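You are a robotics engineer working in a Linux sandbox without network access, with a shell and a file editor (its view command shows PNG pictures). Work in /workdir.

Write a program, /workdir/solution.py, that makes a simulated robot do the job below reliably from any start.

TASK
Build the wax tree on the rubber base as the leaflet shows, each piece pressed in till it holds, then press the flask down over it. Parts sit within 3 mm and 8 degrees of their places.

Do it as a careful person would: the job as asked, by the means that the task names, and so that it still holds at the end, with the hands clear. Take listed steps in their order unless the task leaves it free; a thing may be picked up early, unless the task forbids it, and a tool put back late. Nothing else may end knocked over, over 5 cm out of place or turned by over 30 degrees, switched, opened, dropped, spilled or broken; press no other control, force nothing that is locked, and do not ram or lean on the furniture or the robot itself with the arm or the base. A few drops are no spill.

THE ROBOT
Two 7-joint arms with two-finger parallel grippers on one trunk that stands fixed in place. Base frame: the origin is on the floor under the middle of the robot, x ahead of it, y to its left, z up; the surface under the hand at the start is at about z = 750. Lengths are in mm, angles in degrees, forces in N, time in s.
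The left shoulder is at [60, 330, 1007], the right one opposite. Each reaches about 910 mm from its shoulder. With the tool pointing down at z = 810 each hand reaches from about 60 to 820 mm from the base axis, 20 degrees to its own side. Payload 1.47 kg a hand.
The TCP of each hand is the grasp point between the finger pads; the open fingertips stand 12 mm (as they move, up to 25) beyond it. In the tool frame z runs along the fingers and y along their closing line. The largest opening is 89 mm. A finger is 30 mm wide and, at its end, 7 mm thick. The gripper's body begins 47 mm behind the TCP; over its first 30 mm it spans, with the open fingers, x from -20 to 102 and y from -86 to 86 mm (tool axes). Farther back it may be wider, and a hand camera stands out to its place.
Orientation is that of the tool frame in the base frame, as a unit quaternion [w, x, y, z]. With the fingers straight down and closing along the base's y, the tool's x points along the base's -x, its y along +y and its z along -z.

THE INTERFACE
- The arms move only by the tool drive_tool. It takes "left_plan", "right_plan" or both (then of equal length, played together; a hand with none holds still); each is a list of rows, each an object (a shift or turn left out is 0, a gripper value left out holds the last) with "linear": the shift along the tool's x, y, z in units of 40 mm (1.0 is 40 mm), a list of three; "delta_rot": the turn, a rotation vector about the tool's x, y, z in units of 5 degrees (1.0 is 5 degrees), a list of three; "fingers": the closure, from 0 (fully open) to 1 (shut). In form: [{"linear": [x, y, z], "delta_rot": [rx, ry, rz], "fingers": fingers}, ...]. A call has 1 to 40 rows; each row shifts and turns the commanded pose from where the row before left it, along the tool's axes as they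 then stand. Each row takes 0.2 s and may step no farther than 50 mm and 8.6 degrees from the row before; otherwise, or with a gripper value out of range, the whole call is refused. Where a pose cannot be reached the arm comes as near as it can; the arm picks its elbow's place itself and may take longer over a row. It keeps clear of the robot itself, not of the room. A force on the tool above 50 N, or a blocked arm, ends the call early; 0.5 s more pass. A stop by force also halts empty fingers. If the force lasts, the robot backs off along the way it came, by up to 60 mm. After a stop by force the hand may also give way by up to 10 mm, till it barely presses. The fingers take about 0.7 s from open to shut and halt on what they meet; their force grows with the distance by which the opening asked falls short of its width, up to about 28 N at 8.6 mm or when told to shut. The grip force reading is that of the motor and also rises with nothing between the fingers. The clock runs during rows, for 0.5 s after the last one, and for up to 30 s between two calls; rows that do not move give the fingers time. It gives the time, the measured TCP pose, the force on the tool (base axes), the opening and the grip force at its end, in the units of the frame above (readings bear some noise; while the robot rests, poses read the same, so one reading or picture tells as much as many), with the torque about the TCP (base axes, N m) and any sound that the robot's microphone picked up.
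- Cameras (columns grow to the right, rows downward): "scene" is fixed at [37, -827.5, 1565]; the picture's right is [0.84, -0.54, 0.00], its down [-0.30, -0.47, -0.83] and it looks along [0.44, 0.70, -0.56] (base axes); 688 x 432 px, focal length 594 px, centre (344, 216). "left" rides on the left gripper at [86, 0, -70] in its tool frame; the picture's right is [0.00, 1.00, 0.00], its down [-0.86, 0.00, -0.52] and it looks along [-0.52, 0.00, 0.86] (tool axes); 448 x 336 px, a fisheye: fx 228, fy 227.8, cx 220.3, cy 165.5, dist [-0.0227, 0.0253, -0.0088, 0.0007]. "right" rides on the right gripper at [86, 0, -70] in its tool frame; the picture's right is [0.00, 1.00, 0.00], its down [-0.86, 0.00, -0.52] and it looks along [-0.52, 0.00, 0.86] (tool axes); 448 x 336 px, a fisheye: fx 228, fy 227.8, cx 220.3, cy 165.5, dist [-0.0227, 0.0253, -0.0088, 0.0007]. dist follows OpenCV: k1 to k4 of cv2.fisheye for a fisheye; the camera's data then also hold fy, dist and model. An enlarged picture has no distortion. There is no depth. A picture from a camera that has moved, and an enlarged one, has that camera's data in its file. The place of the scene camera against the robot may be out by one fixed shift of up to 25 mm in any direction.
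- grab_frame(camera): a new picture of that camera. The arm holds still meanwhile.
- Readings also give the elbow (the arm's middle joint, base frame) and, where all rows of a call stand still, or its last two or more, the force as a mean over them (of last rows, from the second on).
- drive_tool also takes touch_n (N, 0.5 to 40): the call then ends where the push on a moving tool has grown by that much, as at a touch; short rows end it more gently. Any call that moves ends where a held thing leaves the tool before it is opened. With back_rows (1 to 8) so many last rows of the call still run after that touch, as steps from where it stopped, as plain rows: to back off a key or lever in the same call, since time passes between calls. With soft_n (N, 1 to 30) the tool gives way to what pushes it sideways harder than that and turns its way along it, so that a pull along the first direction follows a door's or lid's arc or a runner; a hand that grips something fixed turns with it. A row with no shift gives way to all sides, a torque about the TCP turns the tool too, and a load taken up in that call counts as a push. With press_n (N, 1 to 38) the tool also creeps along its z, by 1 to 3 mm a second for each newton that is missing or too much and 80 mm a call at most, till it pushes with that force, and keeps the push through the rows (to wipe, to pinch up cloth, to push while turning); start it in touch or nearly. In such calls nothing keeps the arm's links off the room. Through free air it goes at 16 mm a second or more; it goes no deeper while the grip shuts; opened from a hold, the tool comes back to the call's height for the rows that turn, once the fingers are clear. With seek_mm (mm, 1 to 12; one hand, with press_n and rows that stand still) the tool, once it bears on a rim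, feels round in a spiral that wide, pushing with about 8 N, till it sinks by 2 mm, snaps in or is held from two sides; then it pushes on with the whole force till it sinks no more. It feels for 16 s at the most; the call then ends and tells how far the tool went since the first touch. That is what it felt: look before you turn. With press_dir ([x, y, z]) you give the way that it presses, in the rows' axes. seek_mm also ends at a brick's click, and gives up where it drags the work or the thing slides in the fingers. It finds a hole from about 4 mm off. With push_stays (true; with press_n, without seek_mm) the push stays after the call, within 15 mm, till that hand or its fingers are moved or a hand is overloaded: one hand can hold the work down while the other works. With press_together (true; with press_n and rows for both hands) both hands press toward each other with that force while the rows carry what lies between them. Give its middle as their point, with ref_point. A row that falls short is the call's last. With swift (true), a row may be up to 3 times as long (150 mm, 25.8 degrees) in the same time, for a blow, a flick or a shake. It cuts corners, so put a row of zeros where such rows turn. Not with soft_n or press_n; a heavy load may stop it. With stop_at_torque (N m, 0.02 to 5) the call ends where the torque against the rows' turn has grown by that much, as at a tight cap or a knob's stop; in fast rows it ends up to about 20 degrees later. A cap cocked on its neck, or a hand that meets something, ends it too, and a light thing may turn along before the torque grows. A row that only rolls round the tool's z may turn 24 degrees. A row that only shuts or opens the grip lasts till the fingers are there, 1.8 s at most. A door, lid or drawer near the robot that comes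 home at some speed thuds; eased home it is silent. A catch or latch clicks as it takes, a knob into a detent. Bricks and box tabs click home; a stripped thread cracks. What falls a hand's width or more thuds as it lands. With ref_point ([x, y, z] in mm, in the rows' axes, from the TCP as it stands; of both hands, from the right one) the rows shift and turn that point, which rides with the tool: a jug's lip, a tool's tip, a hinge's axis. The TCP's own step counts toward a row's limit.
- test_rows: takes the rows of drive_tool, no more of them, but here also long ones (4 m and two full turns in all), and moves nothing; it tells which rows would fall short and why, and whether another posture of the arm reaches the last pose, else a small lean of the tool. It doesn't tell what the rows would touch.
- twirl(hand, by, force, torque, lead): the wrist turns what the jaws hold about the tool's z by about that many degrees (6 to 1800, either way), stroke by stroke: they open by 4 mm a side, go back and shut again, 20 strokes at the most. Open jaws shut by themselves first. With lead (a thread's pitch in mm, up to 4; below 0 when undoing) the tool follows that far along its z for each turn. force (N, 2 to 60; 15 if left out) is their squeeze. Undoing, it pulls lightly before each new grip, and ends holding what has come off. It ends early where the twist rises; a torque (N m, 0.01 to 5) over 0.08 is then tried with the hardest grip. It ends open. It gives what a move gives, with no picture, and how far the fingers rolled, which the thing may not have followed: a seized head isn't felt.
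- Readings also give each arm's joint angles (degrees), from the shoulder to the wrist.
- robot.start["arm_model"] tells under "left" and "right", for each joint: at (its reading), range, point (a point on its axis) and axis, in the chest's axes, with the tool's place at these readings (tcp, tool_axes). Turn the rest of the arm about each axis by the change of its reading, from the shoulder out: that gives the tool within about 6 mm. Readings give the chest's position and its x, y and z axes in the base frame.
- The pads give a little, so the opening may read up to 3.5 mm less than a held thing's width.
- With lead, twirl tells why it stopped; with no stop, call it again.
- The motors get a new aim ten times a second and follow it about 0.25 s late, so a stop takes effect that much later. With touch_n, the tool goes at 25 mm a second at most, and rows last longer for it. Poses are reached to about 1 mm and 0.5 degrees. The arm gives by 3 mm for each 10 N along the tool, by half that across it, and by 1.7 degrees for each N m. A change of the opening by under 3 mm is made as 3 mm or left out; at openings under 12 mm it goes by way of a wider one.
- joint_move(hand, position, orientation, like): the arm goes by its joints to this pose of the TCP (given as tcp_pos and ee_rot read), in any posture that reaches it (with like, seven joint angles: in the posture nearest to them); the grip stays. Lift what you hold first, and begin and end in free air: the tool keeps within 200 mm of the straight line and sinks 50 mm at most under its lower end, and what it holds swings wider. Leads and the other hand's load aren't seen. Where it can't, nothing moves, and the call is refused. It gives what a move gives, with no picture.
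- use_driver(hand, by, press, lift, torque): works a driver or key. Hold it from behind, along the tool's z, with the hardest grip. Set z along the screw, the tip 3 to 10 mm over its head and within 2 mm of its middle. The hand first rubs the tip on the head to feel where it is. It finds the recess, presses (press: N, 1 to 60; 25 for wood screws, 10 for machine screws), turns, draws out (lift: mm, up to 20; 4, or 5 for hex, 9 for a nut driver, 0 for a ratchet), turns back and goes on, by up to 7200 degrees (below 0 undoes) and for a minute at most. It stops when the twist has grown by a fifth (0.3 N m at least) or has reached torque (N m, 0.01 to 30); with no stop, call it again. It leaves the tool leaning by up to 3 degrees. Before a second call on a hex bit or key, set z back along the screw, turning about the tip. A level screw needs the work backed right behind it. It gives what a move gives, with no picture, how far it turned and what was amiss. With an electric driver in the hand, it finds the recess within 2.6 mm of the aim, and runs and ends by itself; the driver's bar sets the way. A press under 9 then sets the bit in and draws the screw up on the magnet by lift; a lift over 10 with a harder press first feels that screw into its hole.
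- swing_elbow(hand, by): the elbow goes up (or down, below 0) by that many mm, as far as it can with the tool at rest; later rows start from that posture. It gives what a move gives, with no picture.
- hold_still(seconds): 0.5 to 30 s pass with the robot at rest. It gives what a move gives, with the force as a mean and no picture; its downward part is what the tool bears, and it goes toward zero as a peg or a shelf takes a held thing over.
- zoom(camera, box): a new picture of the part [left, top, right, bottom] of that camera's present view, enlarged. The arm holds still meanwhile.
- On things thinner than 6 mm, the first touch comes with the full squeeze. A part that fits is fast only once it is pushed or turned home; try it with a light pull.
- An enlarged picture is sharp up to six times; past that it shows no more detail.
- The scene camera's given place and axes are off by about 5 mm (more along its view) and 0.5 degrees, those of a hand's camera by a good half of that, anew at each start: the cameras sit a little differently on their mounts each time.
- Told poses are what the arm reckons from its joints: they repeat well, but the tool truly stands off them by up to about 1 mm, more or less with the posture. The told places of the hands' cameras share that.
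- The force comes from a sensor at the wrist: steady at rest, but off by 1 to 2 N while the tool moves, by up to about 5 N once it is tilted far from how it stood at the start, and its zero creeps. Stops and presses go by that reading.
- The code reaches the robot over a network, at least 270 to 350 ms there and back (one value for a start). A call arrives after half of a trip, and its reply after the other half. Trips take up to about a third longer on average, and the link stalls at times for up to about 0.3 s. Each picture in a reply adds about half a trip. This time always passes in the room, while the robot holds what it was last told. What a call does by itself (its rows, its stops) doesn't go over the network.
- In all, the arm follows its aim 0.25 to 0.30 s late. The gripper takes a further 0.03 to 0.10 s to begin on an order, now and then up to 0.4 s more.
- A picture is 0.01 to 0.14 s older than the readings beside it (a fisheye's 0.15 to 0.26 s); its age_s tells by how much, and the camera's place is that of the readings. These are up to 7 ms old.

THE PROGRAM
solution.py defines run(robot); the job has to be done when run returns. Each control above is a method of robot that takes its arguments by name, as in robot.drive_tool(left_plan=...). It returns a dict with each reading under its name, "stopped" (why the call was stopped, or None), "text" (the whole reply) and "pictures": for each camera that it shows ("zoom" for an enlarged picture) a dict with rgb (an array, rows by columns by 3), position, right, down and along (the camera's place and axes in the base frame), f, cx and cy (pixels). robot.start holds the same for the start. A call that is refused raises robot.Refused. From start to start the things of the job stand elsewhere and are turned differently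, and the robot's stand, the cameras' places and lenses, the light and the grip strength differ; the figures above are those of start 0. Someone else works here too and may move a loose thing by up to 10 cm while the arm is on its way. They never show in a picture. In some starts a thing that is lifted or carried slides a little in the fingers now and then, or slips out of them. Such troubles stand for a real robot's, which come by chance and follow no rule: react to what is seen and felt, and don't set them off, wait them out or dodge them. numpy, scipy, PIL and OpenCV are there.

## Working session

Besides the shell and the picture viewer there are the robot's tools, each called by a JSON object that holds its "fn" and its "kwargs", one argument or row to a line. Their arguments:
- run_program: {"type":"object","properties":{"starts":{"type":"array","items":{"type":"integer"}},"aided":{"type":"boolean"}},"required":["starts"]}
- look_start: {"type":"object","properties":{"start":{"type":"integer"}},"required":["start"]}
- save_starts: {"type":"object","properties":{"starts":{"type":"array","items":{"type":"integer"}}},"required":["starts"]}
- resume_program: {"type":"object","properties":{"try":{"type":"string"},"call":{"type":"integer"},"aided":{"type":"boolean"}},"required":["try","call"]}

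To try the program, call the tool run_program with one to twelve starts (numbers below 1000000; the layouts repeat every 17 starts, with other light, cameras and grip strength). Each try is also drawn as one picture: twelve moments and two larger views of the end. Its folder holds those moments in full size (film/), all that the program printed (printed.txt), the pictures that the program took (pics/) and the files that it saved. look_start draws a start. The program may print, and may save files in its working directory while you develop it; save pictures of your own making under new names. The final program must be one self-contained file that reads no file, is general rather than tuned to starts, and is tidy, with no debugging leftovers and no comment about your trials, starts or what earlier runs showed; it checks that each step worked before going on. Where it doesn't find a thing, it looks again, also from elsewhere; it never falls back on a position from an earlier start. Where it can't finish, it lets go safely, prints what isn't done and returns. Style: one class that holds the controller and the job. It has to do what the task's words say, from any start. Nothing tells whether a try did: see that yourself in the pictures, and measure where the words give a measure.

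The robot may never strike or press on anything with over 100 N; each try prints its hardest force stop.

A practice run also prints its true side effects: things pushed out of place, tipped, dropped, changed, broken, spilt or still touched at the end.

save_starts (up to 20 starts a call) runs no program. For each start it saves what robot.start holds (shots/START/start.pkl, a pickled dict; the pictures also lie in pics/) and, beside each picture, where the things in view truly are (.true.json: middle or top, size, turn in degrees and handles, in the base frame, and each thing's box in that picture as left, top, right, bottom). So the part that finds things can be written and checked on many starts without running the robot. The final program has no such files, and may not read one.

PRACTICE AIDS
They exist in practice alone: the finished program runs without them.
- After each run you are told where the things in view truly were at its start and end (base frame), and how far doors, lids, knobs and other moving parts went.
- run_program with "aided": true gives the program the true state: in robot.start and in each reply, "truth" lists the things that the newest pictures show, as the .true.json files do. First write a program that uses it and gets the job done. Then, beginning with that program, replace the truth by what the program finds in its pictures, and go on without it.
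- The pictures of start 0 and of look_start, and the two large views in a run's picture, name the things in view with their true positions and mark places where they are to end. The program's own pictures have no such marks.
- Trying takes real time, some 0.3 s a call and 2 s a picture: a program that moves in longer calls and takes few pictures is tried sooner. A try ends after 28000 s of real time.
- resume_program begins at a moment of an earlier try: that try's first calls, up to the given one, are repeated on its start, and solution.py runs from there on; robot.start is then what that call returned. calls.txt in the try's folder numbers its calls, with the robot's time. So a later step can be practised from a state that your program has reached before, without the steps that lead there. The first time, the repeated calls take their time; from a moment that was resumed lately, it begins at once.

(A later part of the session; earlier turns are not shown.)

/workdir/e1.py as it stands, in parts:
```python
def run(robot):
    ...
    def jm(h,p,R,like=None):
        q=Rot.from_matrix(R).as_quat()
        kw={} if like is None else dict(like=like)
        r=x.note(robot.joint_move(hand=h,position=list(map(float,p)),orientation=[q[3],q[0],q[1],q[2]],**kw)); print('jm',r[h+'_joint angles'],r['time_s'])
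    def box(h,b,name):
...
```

```bash
cd /workdir; mkdir -p src; cat > src/a_geo.py <<'E'
"""Builds the wax tree of the leaflet on its rubber base and presses the flask down over it."""
from types import SimpleNamespace as Record

import cv2
import numpy as np
from scipy.spatial.transform import Rotation

X, Y, Z = np.eye(3)


# ---------------------------------------------------------------- poses (4 x 4 matrices, mm)

def unit(vector):
    return np.asarray(vector, float) / np.linalg.norm(vector)


def frame(rotation=np.eye(3), origin=(0, 0, 0)):
    pose = np.eye(4)
    pose[:3, :3], pose[:3, 3] = rotation, origin
    return pose


def shift(vector):
    return frame(origin=vector)


def turn(axis, degrees):
    return frame(Rotation.from_rotvec(np.radians(degrees) * np.asarray(axis, float)).as_matrix())


def inverse(pose):
    return frame(pose[:3, :3].T, -pose[:3, :3].T @ pose[:3, 3])


def apply(pose, points):
    return np.asarray(points, float) @ pose[:3, :3].T + pose[:3, 3]


def difference(start, end):
    """The shift (mm) and rotation vector (degrees), in base axes, from one pose to another."""
    spin = Rotation.from_matrix(end[:3, :3] @ start[:3, :3].T).as_rotvec(degrees=True)
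    return np.r_[end[:3, 3] - start[:3, 3], spin]


def nudged(pose, change):
    """The pose after a shift and a turn about its own origin, both in base axes."""
    spin = Rotation.from_rotvec(change[3:], degrees=True).as_matrix()
    return frame(spin @ pose[:3, :3], pose[:3, 3] + change[:3])


def heading(vector):
    return np.degrees(np.arctan2(vector[1], vector[0]))


def angle_between(first, second):
    return np.degrees(np.arccos(np.clip(unit(first) @ unit(second), -1, 1)))


def wrapped(degrees, period=360):
    return (degrees + period / 2) % period - period / 2


E
cat > src/c_vision.py <<'E'
# ---------------------------------------------------------------- pictures

# Shares of red and blue in a colour, once the table is balanced to grey.
HUES = {'grey': (0.333, 0.333), 'wood': (0.415, 0.24), 'yellow': (0.50, 0.125), 'red': (0.58, 0.20),
        'green': (0.25, 0.26), 'blue': (0.20, 0.51), 'pink': (0.44, 0.32)}
COLOURS = [None, 'black', *HUES]


def make_view(picture, pose, balance):
    """An enlarged picture with its true camera pose, as hue and brightness."""
    rgb = cv2.GaussianBlur(picture['rgb'].astype(np.float32), (0, 0), 0.8) * np.float32(balance)
    total = rgb.sum(axis=2) + 24
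    return Record(pose=pose, f=picture['f'], centre=np.array([picture['cx'], picture['cy']]) - 0.5,
                  hue=(rgb[..., ::2] + 8) / total[..., None], light=rgb.mean(axis=2),
                  size=rgb.shape[:2], screens=[], doubt=0.0, likeness={}, rgb=picture['rgb'])


def likeness(view, colour):
    """For each pixel how much it is of that colour, from 0 to 1."""
    if colour not in view.likeness:
        if colour == 'black':
            share = 0.5 + 4 * (0.5 - view.light / np.percentile(view.light, 85))
            share = np.minimum(share, 2 * likeness(view, 'grey') + 0.2)
        else:
            own, share = np.float32(HUES[colour]), 1
            for other in (np.float32(hue) for name, hue in HUES.items() if name != colour):
                way = (own - other) / np.sum((own - other) ** 2)
                share = np.minimum(share, 2 * (view.hue @ way - other @ way) - 0.5)
        view.likeness[colour] = np.clip(share, 0, 1).astype(np.float32)
    return view.likeness[colour]


def project(view, points):
    """Pixel places and depths of points."""
    local = (points - view.pose[:3, 3]) @ view.pose[:3, :3]
    depth = np.maximum(local[..., 2], 1)
    return view.f * local[..., :2] / depth[..., None] + view.centre, depth


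def sight(view, pixels):
    """Directions in which pixels are seen."""
    flat = (np.asarray(pixels, float) - view.centre) / view.f
    return np.concatenate([flat, np.ones_like(flat[..., :1])], axis=-1) @ view.pose[:3, :3].T


def at_height(view, pixels, height):
    """Where the lines of sight through pixels meet a level plane."""
    ray = sight(view, pixels)
    return view.pose[:3, 3] + ray * (height - view.pose[2, 3]) / np.minimum(ray[..., 2:], -1e-3)


def sample(image, pixels, nearest=False):
    places = np.float32(pixels).reshape(len(pixels), -1, 2)
    values = cv2.remap(image, places, None, cv2.INTER_NEAREST if nearest else cv2.INTER_LINEAR,
                       borderMode=cv2.BORDER_REPLICATE)
    return values.reshape(pixels.shape[:-1] + image.shape[2:])


def in_picture(view, pixels, margin=0):
    return np.all((pixels >= margin) & (pixels < np.array(view.size[::-1]) - 1 - margin), axis=-1)


def screened(view, points):
    """Which points are hidden by one of the view's screens: boxes such as the fingers."""
    hidden = np.zeros(len(points), bool)
    for pose, low, high in view.screens:
        eye = apply(inverse(pose), view.pose[:3, 3])
        ray = apply(inverse(pose), points) - eye + 1e-9
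        ends = np.stack([(low - eye) / ray, (high - eye) / ray])
        enter, leave = ends.min(axis=0).max(axis=1), ends.max(axis=0).min(axis=1)
        hidden |= (enter < leave) & (enter < 1) & (leave > 0)
    return hidden


def paint(view, placed):
    """Draws (shape, pose) pairs far to near: a picture of their numbers from 1, and each piece's hull."""
    hulls = []
    for number, (shape, pose) in enumerate(placed):
        pixels, depth = project(view, apply(pose, shape.points))
        pixels = np.float32(np.clip(pixels, -5000, 5000))
        for piece in shape.pieces:
            corners = piece[cv2.convexHull(pixels[piece], returnPoints=False)[:, 0]]
            hulls.append((depth[piece].mean(), number, corners, pixels[corners]))
    numbers = np.zeros(view.size, np.uint8)
    for _, number, _, pixels in sorted(hulls, key=lambda hull: -hull[0]):
        cv2.fillConvexPoly(numbers, np.int32(np.round(pixels * 16)), number + 1, shift=4)
    return numbers, hulls


def outlines(view, placed):
    """For each placed shape the points of its outline that should show, and the outward normals."""
    numbers, hulls = paint(view, placed)
    colours = np.array([0] + [COLOURS.index(shape.colour) for shape, _ in placed])
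    found = []
    for number, (shape, pose) in enumerate(placed):
        own = [hull for hull in hulls if hull[1] == number]
        first = np.concatenate([hull[2] for hull in own])
        second = np.concatenate([np.roll(hull[2], -1) for hull in own])
        start = np.concatenate([hull[3] for hull in own])
        edge = np.concatenate([np.roll(hull[3], -1, axis=0) for hull in own]) - start
        length = np.linalg.norm(edge, axis=1) + 1e-6
        run = np.cumsum(length)
        along = np.arange(1, run[-1], 3.0)
        which = np.searchsorted(run, along)
        part = 1 - ((run[which] - along) / length[which])[:, None]
        pixels = start[which] + part * edge[which]
        normal = (edge[:, ::-1] * [1, -1] / length[:, None])[which]
        keep = np.flatnonzero(in_picture(view, pixels, 5))
        if len(keep):
            probes = pixels[keep, None] + np.array([-1.5, 1.6, 3, 4.5])[:, None] * normal[keep, None]
            probes = sample(numbers, probes, nearest=True)
            keep = keep[(probes[:, 0] == number + 1) & np.all(colours[probes[:, 1:]] != colours[number + 1], axis=1)]
        ends = first[which[keep]], second[which[keep]]
        points = apply(pose, shape.points[ends[0]] * (1 - part[keep]) + shape.points[ends[1]] * part[keep])
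        shown = ~screened(view, points)
        found.append((points[shown], normal[keep][shown], ends[0][shown], ends[1][shown], part[keep][shown]))
    return found


def find_edges(view, colour, pixels, normals, reach):
    """How far along each normal the colour ends, in pixels, and whether it does so within reach."""
    steps = np.arange(-reach - 4, reach + 5)
    places = pixels[:, None] + steps[:, None] * normals[:, None]
    share = sample(likeness(view, colour), places)
    drop = (share[:, 1:-7] + share[:, 2:-6] + share[:, 3:-5] - share[:, 5:-3] - share[:, 6:-2] - share[:, 7:-1]) / 3
    best = np.argmax(drop * (1 - 0.5 * np.abs(steps[4:-4]) / reach), axis=1)
    rows = np.arange(len(best))
    window = places[rows[:, None], best[:, None] + np.arange(1, 8)]
    tone = sample(view.light, window)[..., None] if colour == 'black' else sample(view.hue, window)
    contrast = tone[:, :1] - tone[:, -1:]
    inside = np.sum((tone - tone[:, -1:]) * contrast, axis=2) / (np.sum(contrast ** 2, axis=2) + 1e-9)
    offset = steps[4:-4][best] - 3.5 + np.clip(inside, 0, 1).sum(axis=1)
    return offset, (drop[rows, best] > 0.4) & in_picture(view, window[:, 3], 3)


def body(parts, pose, doubt):
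    """A rigid group of (shape, pose in the group); doubt is the spread of its pose in mm and degrees."""
    return Record(parts=parts, pose=pose, doubt=np.broadcast_to(np.array(doubt, float), 6), match=0.0, count=0)


def fit(bodies, views, reaches=(3, 2, 1.2, 0.7, 0.5)):
    """Moves the bodies, and the views whose place is in doubt, till the outlines lie on the pictures' edges.

    Each round looks for edges within its reach (mm).  A body's match is the share of its outline that agrees.
    """
    movers = bodies + views
    believed = [mover.pose for mover in movers]
    doubt = np.concatenate([one.doubt for one in bodies] + [[view.doubt] * 3 + [0] * 3 for view in views]) + 1e-4
    owners = [index for index, one in enumerate(bodies) for _ in one.parts]
    for reach in reaches:
        placed = [(shape, one.pose @ pose) for one in bodies for shape, pose in one.parts]
        slopes, gaps, spans, counts, whose = [np.zeros((0, len(doubt)))], [[]], [[]], np.zeros(len(bodies)), [[]]
        for column, view in enumerate(views, len(bodies)):
            for index, (shape, _), (points, normals, *_) in zip(owners, placed, outlines(view, placed)):
                if not len(points) or shape.colour == 'grey':
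                    continue
                pixels, depth = project(view, points)
                scale = depth.mean() / view.f
                offset, seen = find_edges(view, shape.colour, pixels, normals, int(np.clip(reach / scale, 3, 40)))
                slant = np.sum(normals * (pixels - view.centre), axis=1) / view.f
                push = np.c_[normals, -slant] @ view.pose[:3, :3].T
                slope = np.zeros((len(points), len(doubt)))
                slope[:, 6 * index:6 * index + 3] = push
                slope[:, 6 * index + 3:6 * index + 6] = np.radians(np.cross(points - bodies[index].pose[:3, 3], push))
                slope[:, 6 * column:6 * column + 3] = -push
                slopes.append(slope[seen])
                gaps.append((offset * depth / view.f)[seen])
                spans.append(np.full(seen.sum(), max(0.25, 1.5 * scale)))
                whose.append(np.full(seen.sum(), index))
                counts[index] += len(points)
        slopes, gaps, spans, whose = map(np.concatenate, (slopes, gaps, spans, whose))
        drift = np.concatenate([difference(then, mover.pose) for then, mover in zip(believed, movers)])
        change = np.zeros(len(doubt))
        for tighten in (0.6, 0.4, 0.25, 0.2):
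            weight = (1 + ((gaps - slopes @ change) / np.maximum(spans, tighten * reach)) ** 2) ** -2 / (2 * spans) ** 2
            normal = (slopes.T * weight) @ slopes + np.diag(doubt ** -2)
            change = np.linalg.solve(normal, (slopes.T * weight) @ gaps - drift / doubt ** 2)
        for mover, step in zip(movers, change.reshape(-1, 6)):
            mover.pose = nudged(mover.pose, step)
    agrees = np.abs(gaps - slopes @ change) < 1.5 * spans
    for index, one in enumerate(bodies):
        one.count = counts[index]
        one.match = np.sum(agrees & (whose == index)) / max(counts[index], 1)


E
cat > dbg.py <<'E'
import pickle, numpy as np, cv2
np.set_printoptions(precision=2,suppress=True,linewidth=170)
def load(*names):
    g={}
    exec(''.join(open(f'/workdir/src/{n}.py').read() for n in names),g); return g
def overlay(G,view,placed,k=1):
    im=cv2.resize(view.rgb[:,:,::-1].copy(),None,fx=k,fy=k,interpolation=cv2.INTER_CUBIC)
    for o in G['outlines'](view,placed):
        if len(o[0]):
            for u,v in G['project'](view,o[0])[0]: cv2.circle(im,(int((u+.5)*k),int((v+.5)*k)),0 if k<2 else 1,(255,255,0),-1)
    return im
def grid(ims,cols,out,w=None):
    if w: ims=[cv2.resize(i,(w,w*i.shape[0]//i.shape[1]),interpolation=cv2.INTER_AREA) for i in ims]
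    ims=list(ims)
    while len(ims)%cols: ims.append(ims[0]*0)
    cv2.imwrite(out,np.vstack([np.hstack(ims[i:i+cols]) for i in range(0,len(ims),cols)]))
E
cat > shapefit.py <<'E'
from dbg import *
import sys
G=load('a_geo','c_vision'); globals().update({k:v for k,v in G.items() if k[0]!='_'})
def turned(profile,at=(0,0),n=20):
    a=np.linspace(0,2*np.pi,n,endpoint=False)
    return np.array([(at[0]+r*np.cos(t),at[1]+r*np.sin(t),z) for r,z in profile for t in a])
def mk(colour,pieces):
    ends=np.cumsum([len(p) for p in pieces])
    return Record(colour=colour,points=np.vstack(pieces),pieces=[np.arange(e-len(p),e) for e,p in zip(ends,pieces)])
def tier(p,col):
    P=[turned([(p['r0'],0),(p['r0'],p['h0'])]),turned([(p['r1'],p['h0']),(p['r1'],p['h1']-.5),(p['r1']-.5,p['h1'])]),turned([(p['r2'],p['h1']),(p['r2'],p['h2']-.8),(p['r2']-p['ch'],p['h2'])])]
    for k in range(5):
        T=turn(Z,72*k)
        P.append(apply(T,turned([(p['rc'],p['c0']),(p['rc'],p['c1'])],(p['R'],0))))
        arm=turned([(p['ra'],5),(p['ra'],p['R']-2)],n=10)[:,[2,1,0]]
        arm[:,2]+=np.repeat([p['a0'],p['a1']],10); P.append(apply(T,arm))
    return mk(col,P)
def ring(p,col):
    P=[turned([(p['rp']-.7,0),(p['rp'],.8),(p['rp'],p['zc']-9.5)],n=12)]
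    K=[0,45,90,120,150,180]
    def sec(t):
        a=abs(wrapped(t)); w=np.interp(a,K,[p['w%d'%k] for k in K]); ro=np.interp(a,K,[p['o%d'%k] for k in K]); e=np.interp(a,K,[p['e0'],p['e0'],p['e90'],p['e90'],p['e180'],p['e180']])
        if col=='green': ro=p['o0']/np.cos(np.radians(wrapped(t,45))); w=p['w0']
        s,c=np.sin(np.radians(t)),-np.cos(np.radians(t))
        return [(x*k,r*s,p['zc']+r*c) for k in(1,-1) for x,r in((w,p['ri']),(w,ro-e),(w*.4,ro))]
    n=16 if col=='green' else 24
    for i in range(n): P.append(np.array(sec(360*i/n)+sec(360*(i+1)/n)))
    if col=='blue': P.append(np.array([(x*p['g'],y*p['g'],z) for x in(1,-1) for y in(1,-1) for z in(p['zc']+10,p['top'])]))
    return mk(col,P)
def stem(p,col):
    return mk(col,[turned([(p['r0']-p['c'],0),(p['r0'],1),(p['r0'],p['h0'])]),turned([(p['r1']-.6,p['h0']),(p['r1'],p['h0']+.6),(p['r1'],p['h1']-.6),(p['r1']-.6,p['h1'])]),turned([(p['r2'],p['h1']),(p['r2'],39),(p['r2']-p['c'],40)])])
def base(p,col): return mk(col,[turned([(p['r0'],0),(52,p['h'])],n=48),turned([(19,6),(p['rc'],p['hc'])])])
L=pickle.load(open('runs/007_start3/log.pkl','rb'))+pickle.load(open('runs/004_start3/log.pkl','rb'))
bal=124/np.array([137,121,114.])
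def V(e):
    p=e['pic']; return make_view(p,frame(np.c_[p['right'],p['down'],p['along']],p['position']),bal)
def lying(c,yaw,tilt,h): return shift(c)@turn(Z,yaw)@turn(Y,tilt)@shift([0,0,-h/2])
T0=dict(r0=6.6,h0=12,r1=6.3,h1=36,r2=4.2,h2=46,ch=0,rc=4.2,c0=3,c1=15,R=27.5,ra=2.5,a0=5,a1=6)
R0=dict(rp=1.8,zc=24,ri=8.5,w0=1.6,w45=1.7,w90=2.3,w120=3.4,w150=5,w180=5,o0=10,o45=10,o90=10,o120=10.3,o150=11.6,o180=10.8,e0=.4,e90=.5,e180=.8,g=2.1,top=37)
jobs={'yellow':(tier,T0,'yellow',shift([475,275,750])@turn(Z,-91+90),['h2','ch']),
 'red':(tier,{**T0,'h1':46,'h2':56,'r2':4,'ch':.8},'red',shift([456,454,750])@turn(Z,-132+90),['h2']),
 'stem':(stem,dict(r0=4,h0=16,r1=6.5,h1=30,r2=4,c=1),'red',lying([627,263,756.5],93,90,40),[]),
 'base':(base,dict(r0=52,h=20,rc=8,hc=24),'black',shift([655,166,750]),['rc','hc']),
 'band':(ring,{**R0,'w0':3},'green',shift([435,74,755]),['zc']),
 'signet':(ring,R0,'blue',lying([384,187,753.3],131,85,37),['top']),
 'dome':(ring,{**R0,'o150':10.5,'o180':11,'w90':3.5,'w120':5,'w150':6,'w180':6.5,'e180':1.5,'e90':1},'pink',lying([694,316,754],-58,82,35),['o180'])}
ims=[]
for name in sys.argv[1:]:
    f,p,col,pose,fixed=jobs[name]; p=dict(p); keys=[k for k in p if k not in fixed]
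    views=[V(e) for e in L if e['name']==name]
    if name=='band': views=views[:3]
    bs=[]
    for v in views:
        best=None
        cands=[pose] if name not in('signet','dome','stem') else [lying(apply(pose,[0,0,18.5]),y,heading([pose[2,2],np.hypot(*pose[:2,2])]),37) for y in range(0,360,15)]
        if name in('red','yellow'): cands=[pose@turn(Z,a) for a in range(0,72,18)]
        for c in cands:
            s=f(p,col); m=paint(v,[(s,c)])[0]>0; o=likeness(v,col)>.5
            if name not in ('band','base'):
                d=np.argwhere(o).mean(0)-np.argwhere(m).mean(0); dep=project(v,c[:3,3])[1]
                c=shift(v.pose[:3,:2]@d[::-1]*dep/v.f)@c
            b=body([(s,np.eye(4))],c,[3,3,3,1,1,8]); fit([b],[v],(4,3,2,1,.6))
            if best is None or b.match>best.match: best=b
        bs.append(best)
    # joint: one rotation for the part, a free shift for each view, shape parameters
    R=bs[int(np.argmax([b.match for b in bs]))].pose[:3,:3]; ts=[b.pose[:3,3].copy() for b in bs]; p0=dict(p)
    for it in range(12):
        s=f(p,col); dP=[(f({**p,k:p[k]+.01},col).points-s.points)/.01 for k in keys]; n=len(keys)+3+3*len(views)
        A=[];B=[]
        for j,v in enumerate(views):
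            T=frame(R,ts[j]); pts,nr,i0,i1,pa=outlines(v,[(s,T)])[0]; px,dep=project(v,pts)
            off,seen=find_edges(v,col,px,nr,14 if it<4 else 5)
            push=np.c_[nr,-np.sum(nr*(px-v.centre),1)/v.f]@v.pose[:3,:3].T
            J=np.zeros((len(pts),n))
            for k,d in enumerate(dP): J[:,k]=np.sum(((d[i0]*(1-pa)+d[i1]*pa)@R.T)*push,1)
            J[:,len(keys):len(keys)+3]=np.radians(np.cross(pts-ts[j],push)); J[:,len(keys)+3+3*j:][:,:3]=push
            A.append(J[seen]);B.append((off*dep/v.f)[seen])
        A=np.vstack(A);B=np.concatenate(B); w=1/(1+(B/(.8 if it<4 else .2))**2)/.3**2
        pr=np.r_[np.full(len(keys),1/1.**2),np.full(3,1/4.),np.full(3*len(views),1/100)]
        dr=np.r_[[p[k]-p0[k] for k in keys],np.zeros(n-len(keys))]
        x=np.linalg.solve((A.T*w)@A+np.diag(pr),(A.T*w)@B-pr*dr)
        for k,d in zip(keys,x): p[k]+=d
        R=nudged(frame(R),np.r_[0,0,0,x[len(keys):len(keys)+3]])[:3,:3]
        for j in range(len(views)): ts[j]+=x[len(keys)+3+3*j:][:3]
    print(name,'rms',np.median(abs(B)).round(3),' '.join(f'{k}={v:.2f}' for k,v in p.items())); print('  z',R[:,2],'x',R[:,0],np.array(ts).round(1).tolist())
    for j,v in list(enumerate(views))[:3]: ims.append(overlay(G,v,[(f(p,col),frame(R,ts[j]))]))
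grid(ims,6,'v/a.png',w=320)
E
time python3 shapefit.py yellow red stem base band signet dome
```

```text
yellow rms 0.083 r0=7.12 h0=12.18 r1=6.35 h1=37.82 r2=4.62 h2=46.00 ch=0.00 rc=4.60 c0=0.24 c1=14.37 R=26.65 ra=2.61 a0=3.06 a1=2.88
  z [0. 0. 1.] x [ 1.   -0.02 -0.  ] [[472.9, 270.1, 750.0], [472.5, 271.0, 751.7], [475.0, 271.9, 750.3], [472.2, 270.8, 750.2]]
red rms 0.094 r0=7.24 h0=12.10 r1=6.40 h1=47.03 r2=3.92 h2=56.00 ch=-0.05 rc=4.63 c0=0.37 c1=14.83 R=27.20 ra=2.63 a0=3.16 a1=3.17
  z [0. 0. 1.] x [ 0.87  0.49 -0.  ] [[460.1, 456.4, 747.7], [457.7, 453.7, 747.7], [458.4, 457.1, 747.1], [454.8, 451.7, 746.1], [455.9, 452.9, 747.4]]
stem rms 0.028 r0=3.89 h0=16.55 r1=6.23 h1=29.92 r2=3.90 c=1.19
  z [-0.04  1.    0.  ] x [-0.02  0.   -1.  ] [[628.1, 239.1, 755.0], [628.6, 238.6, 754.6]]
base rms 0.049 r0=51.71 h=21.15 rc=8.00 hc=24.00
  z [-0. -0.  1.] x [1. 0. 0.] [[657.5, 160.8, 749.5], [654.5, 161.9, 747.7], [654.8, 161.9, 747.6], [656.4, 160.9, 747.4]]
band rms 0.06 rp=1.61 zc=24.00 ri=9.37 w0=2.88 w45=1.70 w90=2.30 w120=3.40 w150=5.00 w180=5.00 o0=10.62 o45=10.00 o90=10.00 o120=10.30 o150=11.60 o180=10.80 e0=0.25 e90=0.25 e180=-0.64 g=2.10 top=37.00
  z [-0.01  0.    1.  ] x [ 1.   -0.    0.01] [[448.2, 69.0, 747.9], [445.0, 76.1, 744.5], [436.7, 69.8, 742.6]]
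signet rms 0.029 rp=1.76 zc=23.88 ri=8.61 w0=1.30 w45=1.33 w90=1.38 w120=1.62 w150=3.23 w180=4.99 o0=10.25 o45=10.24 o90=10.26 o120=10.31 o150=11.48 o180=10.87 e0=0.46 e90=0.53 e180=0.32 g=1.79 top=37.00
  z [-0.63  0.77  0.08] x [-0.21 -0.07 -0.98] [[396.7, 168.8, 748.8], [400.5, 170.7, 749.2], [398.1, 176.2, 749.3], [397.0, 168.2, 748.9], [399.4, 167.8, 749.6]]
dome rms 0.027 rp=1.72 zc=22.35 ri=7.88 w0=1.47 w45=1.61 w90=2.11 w120=3.15 w150=5.17 w180=5.78 o0=9.69 o45=9.60 o90=9.79 o120=10.13 o150=10.69 o180=11.00 e0=0.28 e90=0.52 e180=1.12 g=2.10 top=37.00
  z [ 0.53 -0.84  0.14] x [ 0.08 -0.11 -0.99] [[682.8, 324.4, 761.4], [680.8, 322.2, 756.2], [681.5, 326.1, 760.4], [678.3, 325.6, 757.7]]
real	0m7.922s
user	0m9.032s
sys	0m0.255s
```

View /workdir/v/a.png

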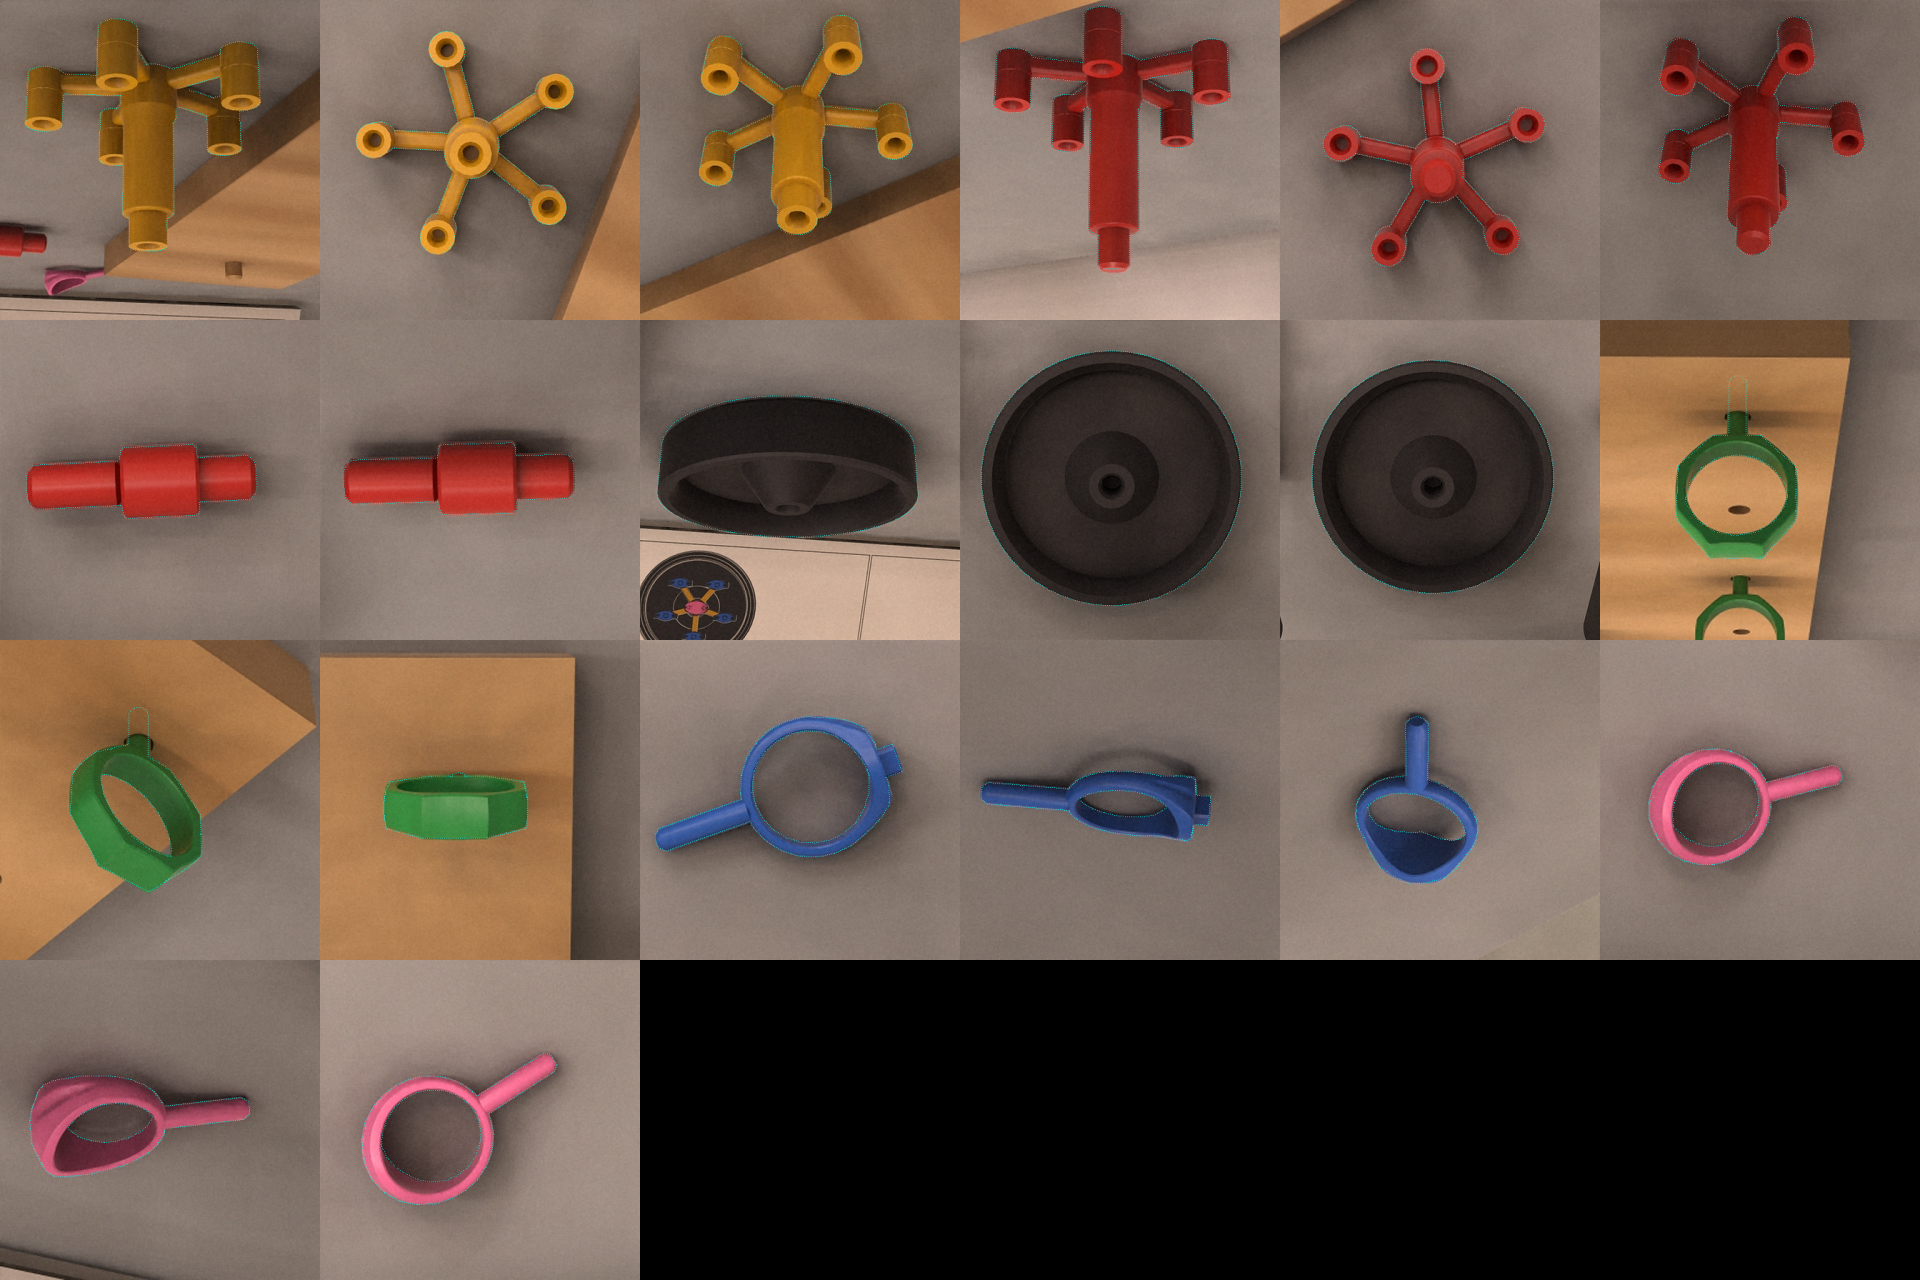

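```bash
cd /workdir; python3 - <<'E'
s=open('shapefit.py').read()
head=s[:s.index('ims=[]')]
open('shapelib.py','w').write(head)
E
cat > shapefit2.py <<'E'
from shapelib import *
N7=len(pickle.load(open('runs/007_start3/log.pkl','rb')))
jobs['yellow']=(tier,dict(r0=7.1,h0=12.1,r1=6.4,h1=38,r2=4.6,h2=46,ch=0,rc=4.6,c0=0,c1=14.5,R=27,ra=2.6,a0=3,a1=3),'yellow',shift([475,275,750])@turn(Z,-1),['ch'])
jobs['red']=(tier,dict(r0=7.1,h0=12.1,r1=6.4,h1=46.5,r2=3.9,h2=56,ch=.8,rc=4.6,c0=0,c1=14.5,R=27,ra=2.6,a0=3,a1=3),'red',shift([456,454,750])@turn(Z,30),['ch'])
jobs['signet']=(ring,{**R0,'w0':1.3,'w45':1.3,'w90':1.4,'w120':1.6,'w150':3.2},'blue',lying([384,187,753.3],131,85,37),[])
jobs['dome']=(ring,{**R0,'o150':11,'o180':11.3,'w90':2.1,'w120':3.1,'w150':5.2,'w180':6,'e180':1.1,'zc':23.5,'ri':8.3},'pink',lying([694,316,754],-58,82,35),[])
jobs['band']=(ring,{**R0,'w0':2.8,'ri':8.7},'green',shift([435,74,755]),['zc'])
items=[]; n=6
for name,(f,p,col,pose,fixed) in jobs.items():
    keys=[k for k in p if k not in fixed]
    es=[(i,e) for i,e in enumerate(L) if e['name']==name and not(name=='band' and i>=N7)]
    it=Record(name=name,f=f,p=dict(p),p0=dict(p),col=col,pose=pose,pose0=pose,keys=keys,o=n,views=[]); n+=6+len(keys)
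    for i,e in es:
        it.views.append(Record(v=V(e),T=V(e).pose,s=np.zeros(3),o=n,sig=.4 if i<N7 else 1.2)); n+=3
    items.append(it)
m=np.array([-3.5,2,0,0,0,0.])
def campose(w): return shift(w.s)@w.T@nudged(np.eye(4),m)
for sgn in [0]:
  # initial mount: from base views
  m=np.zeros(6); it=items[3]; ds=[]
  for w in it.views[:2]:
    b=body([(it.f(it.p,it.col),np.eye(4))],it.pose,[5,5,5,.1,.1,.1]); fit([b],[w.v],(6,4,2,1)); ds.append(w.T[:3,:3].T@(it.pose[:3,3]-b.pose[:3,3]))
  m[:3]=np.mean(ds,0); print(ds)
for rnd in range(16):
    A=[];B=[];pr=np.zeros(n);dr=np.zeros(n); pr[:6]=[.1]*3+[1/.3**2]*3; dr[:6]=m
    for it in items:
        s=it.f(it.p,it.col); dP=[(it.f({**it.p,k:it.p[k]+.01},it.col).points-s.points)/.01 for k in it.keys]
        o=it.o; lie=it.name in('stem','signet','dome')
        pr[o:o+6]=1/np.array([1.2,1.2,.6,1,1,1] if lie else [.5,.5,.2,.2,.2,1])**2; dr[o:o+6]=difference(it.pose0,it.pose)
        pr[o+6:o+6+len(it.keys)]=1; dr[o+6:o+6+len(it.keys)]=[it.p[k]-it.p0[k] for k in it.keys]
        for w in it.views:
            v=w.v; v.pose=campose(w); R=it.pose[:3,:3]
            pts,nr,i0,i1,pa=outlines(v,[(s,it.pose)])[0]; px,dep=project(v,pts)
            off,seen=find_edges(v,it.col,px,nr,25 if rnd<4 else 12 if rnd<8 else 5)
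            push=np.c_[nr,-np.sum(nr*(px-v.centre),1)/v.f]@v.pose[:3,:3].T
            J=np.zeros((len(pts),n)); Rc=v.pose[:3,:3]
            J[:,:3]=-push@Rc; J[:,3:6]=-np.radians(np.cross(pts-v.pose[:3,3],push))@Rc
            J[:,o:o+3]=push; J[:,o+3:o+6]=np.radians(np.cross(pts-it.pose[:3,3],push))
            for k,d in enumerate(dP): J[:,o+6+k]=np.sum(((d[i0]*(1-pa)+d[i1]*pa)@R.T)*push,1)
            J[:,w.o:w.o+3]=-push; pr[w.o:w.o+3]=1/w.sig**2; dr[w.o:w.o+3]=w.s
            A.append(J[seen]);B.append((off*dep/v.f)[seen])
    A=np.vstack(A);B=np.concatenate(B); wt=1/(1+(B/(1.5 if rnd<4 else .6 if rnd<8 else .2))**2)/.4**2
    x=np.linalg.solve((A.T*wt)@A+np.diag(pr),(A.T*wt)@B-pr*dr); m+=x[:6]
    for it in items:
        it.pose=nudged(it.pose,x[it.o:it.o+6])
        for k,d in zip(it.keys,x[it.o+6:]): it.p[k]+=d
        for w in it.views: w.s+=x[w.o:w.o+3]
print('mount',m,np.median(abs(B)))
for it in items:
    print(it.name,' '.join(f'{k}={v:.2f}' for k,v in it.p.items())); print('   ',difference(it.pose0,it.pose),it.pose[:3,3],'view shifts',np.abs([w.s for w in it.views]).max(1))
pickle.dump(m,open('m3.pkl','wb'))
# fingers: pixel -> tool coords on the plane x=15
for e in L[:4]:
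    v=V(e); p,R=e['pose']; print(e['opening'],(inverse(frame(R,p))@v.pose)[:3,3],(inverse(frame(R,p))@v.pose@nudged(np.eye(4),m))[:3,3], e['pic']['f'])
for e in L[4:12]:
    v=V(e); p,R=e['pose']; print((inverse(frame(R,p))@v.pose)[:3,3],end=' ')
E
python3 shapefit2.py
```

```text
[array([ 4.97, -0.39,  2.58]), array([ 4.15,  0.76, -0.96])]
mount [ 2.48  0.89 -1.92 -0.03  0.32 -0.14] 0.054759478173528844
yellow r0=7.30 h0=12.01 r1=6.48 h1=38.29 r2=4.74 h2=46.57 ch=0.00 rc=4.69 c0=0.04 c1=14.40 R=27.10 ra=2.66 a0=2.90 a1=2.69
    [-1.74 -0.34  0.03  0.05  0.08 -0.06] [473.26 274.66 750.03] view shifts [0.41 0.98 0.49 0.85]
red r0=7.25 h0=11.81 r1=6.38 h1=46.64 r2=3.94 h2=56.29 ch=0.80 rc=4.62 c0=0.20 c1=14.57 R=27.08 ra=2.61 a0=2.96 a1=2.97
    [-0.77  1.78  0.11  0.02  0.05 -0.3 ] [455.23 455.78 750.11] view shifts [0.38 0.58 0.36 0.61 0.72]
stem r0=3.89 h0=16.53 r1=6.24 h1=29.92 r2=3.91 c=1.15
    [ 0.22 -0.37  0.07  0.17  0.19 -0.34] [628.27 242.66 756.57] view shifts [0.38 0.41]
base r0=51.84 h=21.21 rc=8.00 hc=24.00
    [ 0.18 -0.81  0.08  0.13 -0.07  0.39] [655.18 165.19 750.08] view shifts [0.92 0.45 0.42 0.77]
band rp=1.50 zc=24.00 ri=8.77 w0=2.67 w45=1.70 w90=2.30 w120=3.40 w150=5.00 w180=5.00 o0=9.98 o45=10.00 o90=10.00 o120=10.30 o150=11.60 o180=10.80 e0=0.24 e90=0.24 e180=-0.58 g=2.10 top=37.00
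    [ 0.31 -0.73 -0.03  0.03 -0.08 -0.01] [435.31  73.27 754.97] view shifts [0.41 0.27 0.09]
signet rp=1.75 zc=23.68 ri=8.50 w0=1.36 w45=1.48 w90=1.64 w120=1.85 w150=3.10 w180=4.87 o0=10.24 o45=10.08 o90=10.09 o120=10.25 o150=11.43 o180=10.76 e0=0.82 e90=1.65 e180=0.17 g=1.79 top=36.76
    [ 0.63 -0.72  0.15 -6.23  7.27 -0.4 ] [396.72 172.37 751.84] view shifts [0.26 0.18 0.15 0.43 1.02]
dome rp=1.82 zc=23.66 ri=8.36 w0=1.61 w45=1.73 w90=2.20 w120=3.28 w150=5.42 w180=6.00 o0=10.23 o45=10.18 o90=10.38 o120=10.75 o150=11.36 o180=11.71 e0=0.33 e90=0.49 e180=1.13 g=2.10 top=37.00
    [ 0.11 -0.32  0.1   0.32 -0.04  0.3 ] [684.93 330.38 751.67] view shifts [0.38 0.35 0.45 0.56]
88.8 [ 86.01  -0.28 -69.73] [ 86.24   2.21 -71.83] 247.7
52.8 [ 86.01  -0.28 -69.73] [ 86.24   2.21 -71.83] 353.3
22.0 [ 86.01  -0.28 -69.73] [ 86.24   2.21 -71.83] 512.4
0.0 [ 86.01  -0.28 -69.73] [ 86.24   2.21 -71.83] 709.6
[ 86.06  -0.63 -70.3 ] [ 86.24  -0.45 -69.95] [ 86.35  -0.2  -69.98] [ 86.57  -0.47 -69.81] [ 86.63  -0.43 -70.1 ] [ 86.56  -0.22 -69.9 ] [ 86.36  -0.47 -69.91] [ 86.01  -0.47 -69.92] 
```

```bash
cd /workdir; cat > fingerfit.py <<'E'
from shapelib import *
m=pickle.load(open('m3.pkl','rb'))
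def tip(w): return np.sqrt(55**2-(w/2-8.93)**2)-30.04
def fing(p,w):
    P=[]; a=np.radians(np.arange(0,91,22.5))
    def slab(hw,r,z1,z0,y0,y1):
        pts=[(s*(hw-r+r*np.cos(t)),z1-r+r*np.sin(t)) for s in(1,-1) for t in a]+[(hw,z0),(-hw,z0)]
        return np.array([(x,y,z) for x,z in pts for y in(y0,y1)])
    t=tip(w)
    for s in (1,-1):
        P.append(slab(p['hw'],p['r'],t+p['dz'],t-45,w/2+p['y1'],w/2+p['y2'])*[1,s,1])
        P.append(slab(p['hp'],p['r'],t+p['dp'],t-45,w/2+p['y0'],w/2+p['y1'])*[1,s,1])
        P.append(slab(p['hr'],p['hr'],t+p['dr'],t-45,w/2+p['y2'],w/2+p['y3'])*[1,s,1])
    return mk('black',P)
p=dict(hw=16,r=4,dz=0,y0=0,y1=2,y2=6.5,hp=15,dp=-.8,hr=8,dr=-5,y3=11.5); keys=list(p); p0=dict(p)
sh=np.zeros(3)
for it in range(12):
    A=[];B=[]
    for e in L[:4]:
        v=V(e); pp,R=e['pose']; v.pose=inverse(frame(R,pp))@v.pose@nudged(np.eye(4),m); w=e['opening']; v.pose[1,3]+=sh[1]
        s=fing(p,w); dP=[(fing({**p,k:p[k]+.01},w).points-s.points)/.01 for k in keys]
        pts,nr,i0,i1,pa=outlines(v,[(s,np.eye(4))])[0]; px,dep=project(v,pts)
        off,seen=find_edges(v,'black',px,nr,12 if it<4 else 4); seen&=pts[:,2]>tip(w)-22
        push=np.c_[nr,-np.sum(nr*(px-v.centre),1)/v.f]@v.pose[:3,:3].T
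        A.append(np.array([np.sum((d[i0]*(1-pa)+d[i1]*pa)*push,1) for d in dP]+[-push[:,1]]).T[seen]); B.append((off*dep/v.f)[seen])
    A=np.vstack(A);B=np.concatenate(B); wt=1/(1+(B/(1 if it<4 else .2))**2)/.3**2
    x=np.linalg.solve((A.T*wt)@A+np.eye(len(keys)+1),(A.T*wt)@B-np.array([p[k]-p0[k] for k in keys]+[0]))
    for k,d in zip(keys,x): p[k]+=d
    sh[1]+=x[-1]
print({k:round(float(v),2) for k,v in p.items()},np.median(abs(B)),sh)
ims=[]
for e in L[1:4]:
    v=V(e); pp,R=e['pose']; v.pose=inverse(frame(R,pp))@v.pose@nudged(np.eye(4),m); v.pose[1,3]+=sh[1]
    v.rgb=np.uint8(255*(v.rgb/255.)**.5)
    ims.append(overlay(G,v,[(fing(p,e['opening']),np.eye(4))],2)[:560,150:750])
grid(ims,3,'v/a.png')
E
python3 fingerfit.py
```

```text
{'hw': 17.0, 'r': 3.87, 'dz': -2.16, 'y0': 0.02, 'y1': 0.69, 'y2': 6.0, 'hp': 14.9, 'dp': -1.63, 'hr': 9.19, 'dr': -8.07, 'y3': 12.87} 0.06626434102610157 [0.  0.6 0. ]
```

View /workdir/v/a.png

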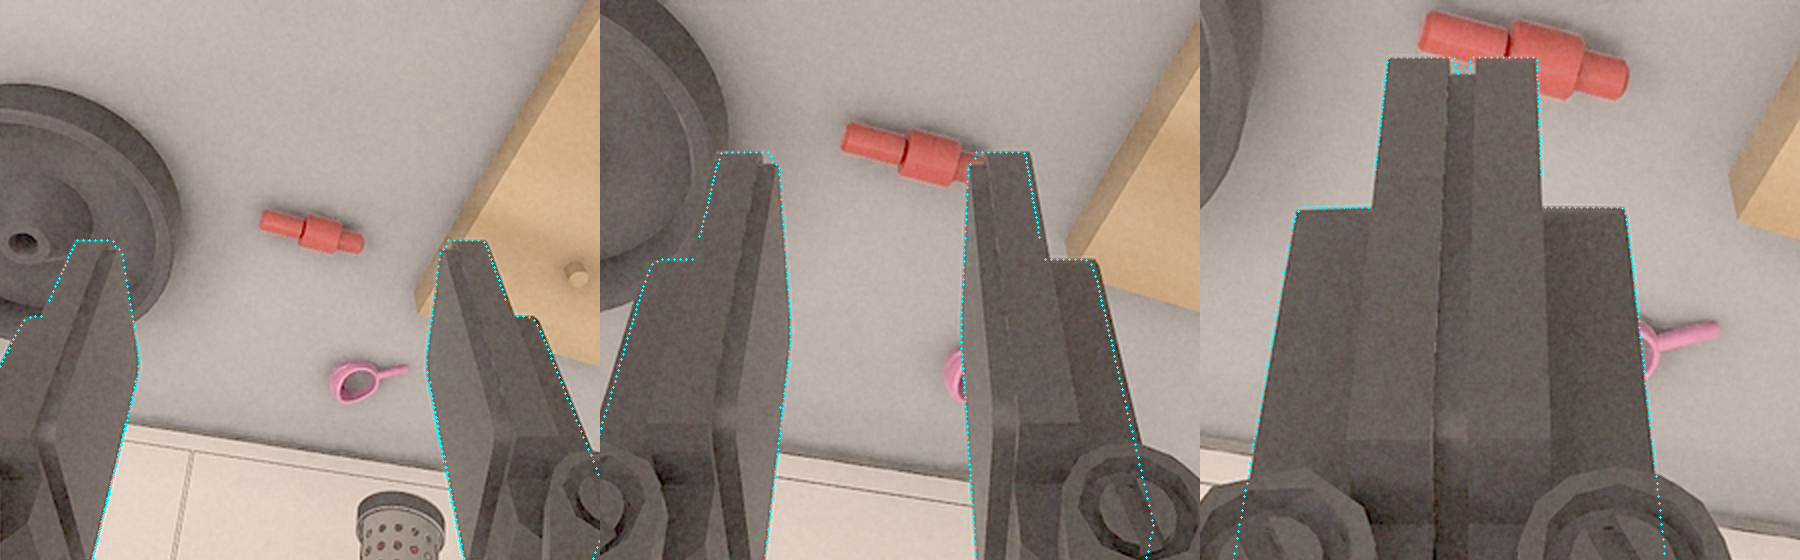

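```bash
cd /workdir
cat > /tmp/o.py <<'E'
import pickle, numpy as np, cv2
ims=[]
xs=np.arange(1100,150,-3.);ys=np.arange(750,-600,-3.)
Pw=np.stack([*np.meshgrid(xs,ys,indexing='ij'),np.full((len(xs),len(ys)),750.)],-1)
for s in range(17):
    d=pickle.load(open(f'shots/{s}/start.pkl','rb')); out=np.zeros(Pw.shape,np.uint8); best=np.full(Pw.shape[:2],9.)
    p=d['pictures']['scene']; q=(Pw-p['position'])@np.c_[p['right'],p['down'],p['along']]
    uv=np.float32(p['f']*q[...,:2]/q[...,2:]+[p['cx'],p['cy']])
    out=cv2.remap(p['rgb'],uv,None,1)[:,:,::-1].copy()
    for x in range(200,1100,200): cv2.line(out,(0,int((1100-x)/3)),(8,int((1100-x)/3)),(0,0,255))
    for x in range(200,1100,200):
        for y in range(-400,800,200): cv2.drawMarker(out,(int((750-y)/3),int((1100-x)/3)),(0,0,255),0,5)
    cv2.putText(out,str(s),(5,20),0,.7,(0,255,255),2); ims.append(out)
ims=ims[1:]
cv2.imwrite('v/a.png',np.vstack([np.hstack(ims[i:i+4]) for i in range(0,16,4)]))
E
python3 /tmp/o.py
```

```text
(no output)
```

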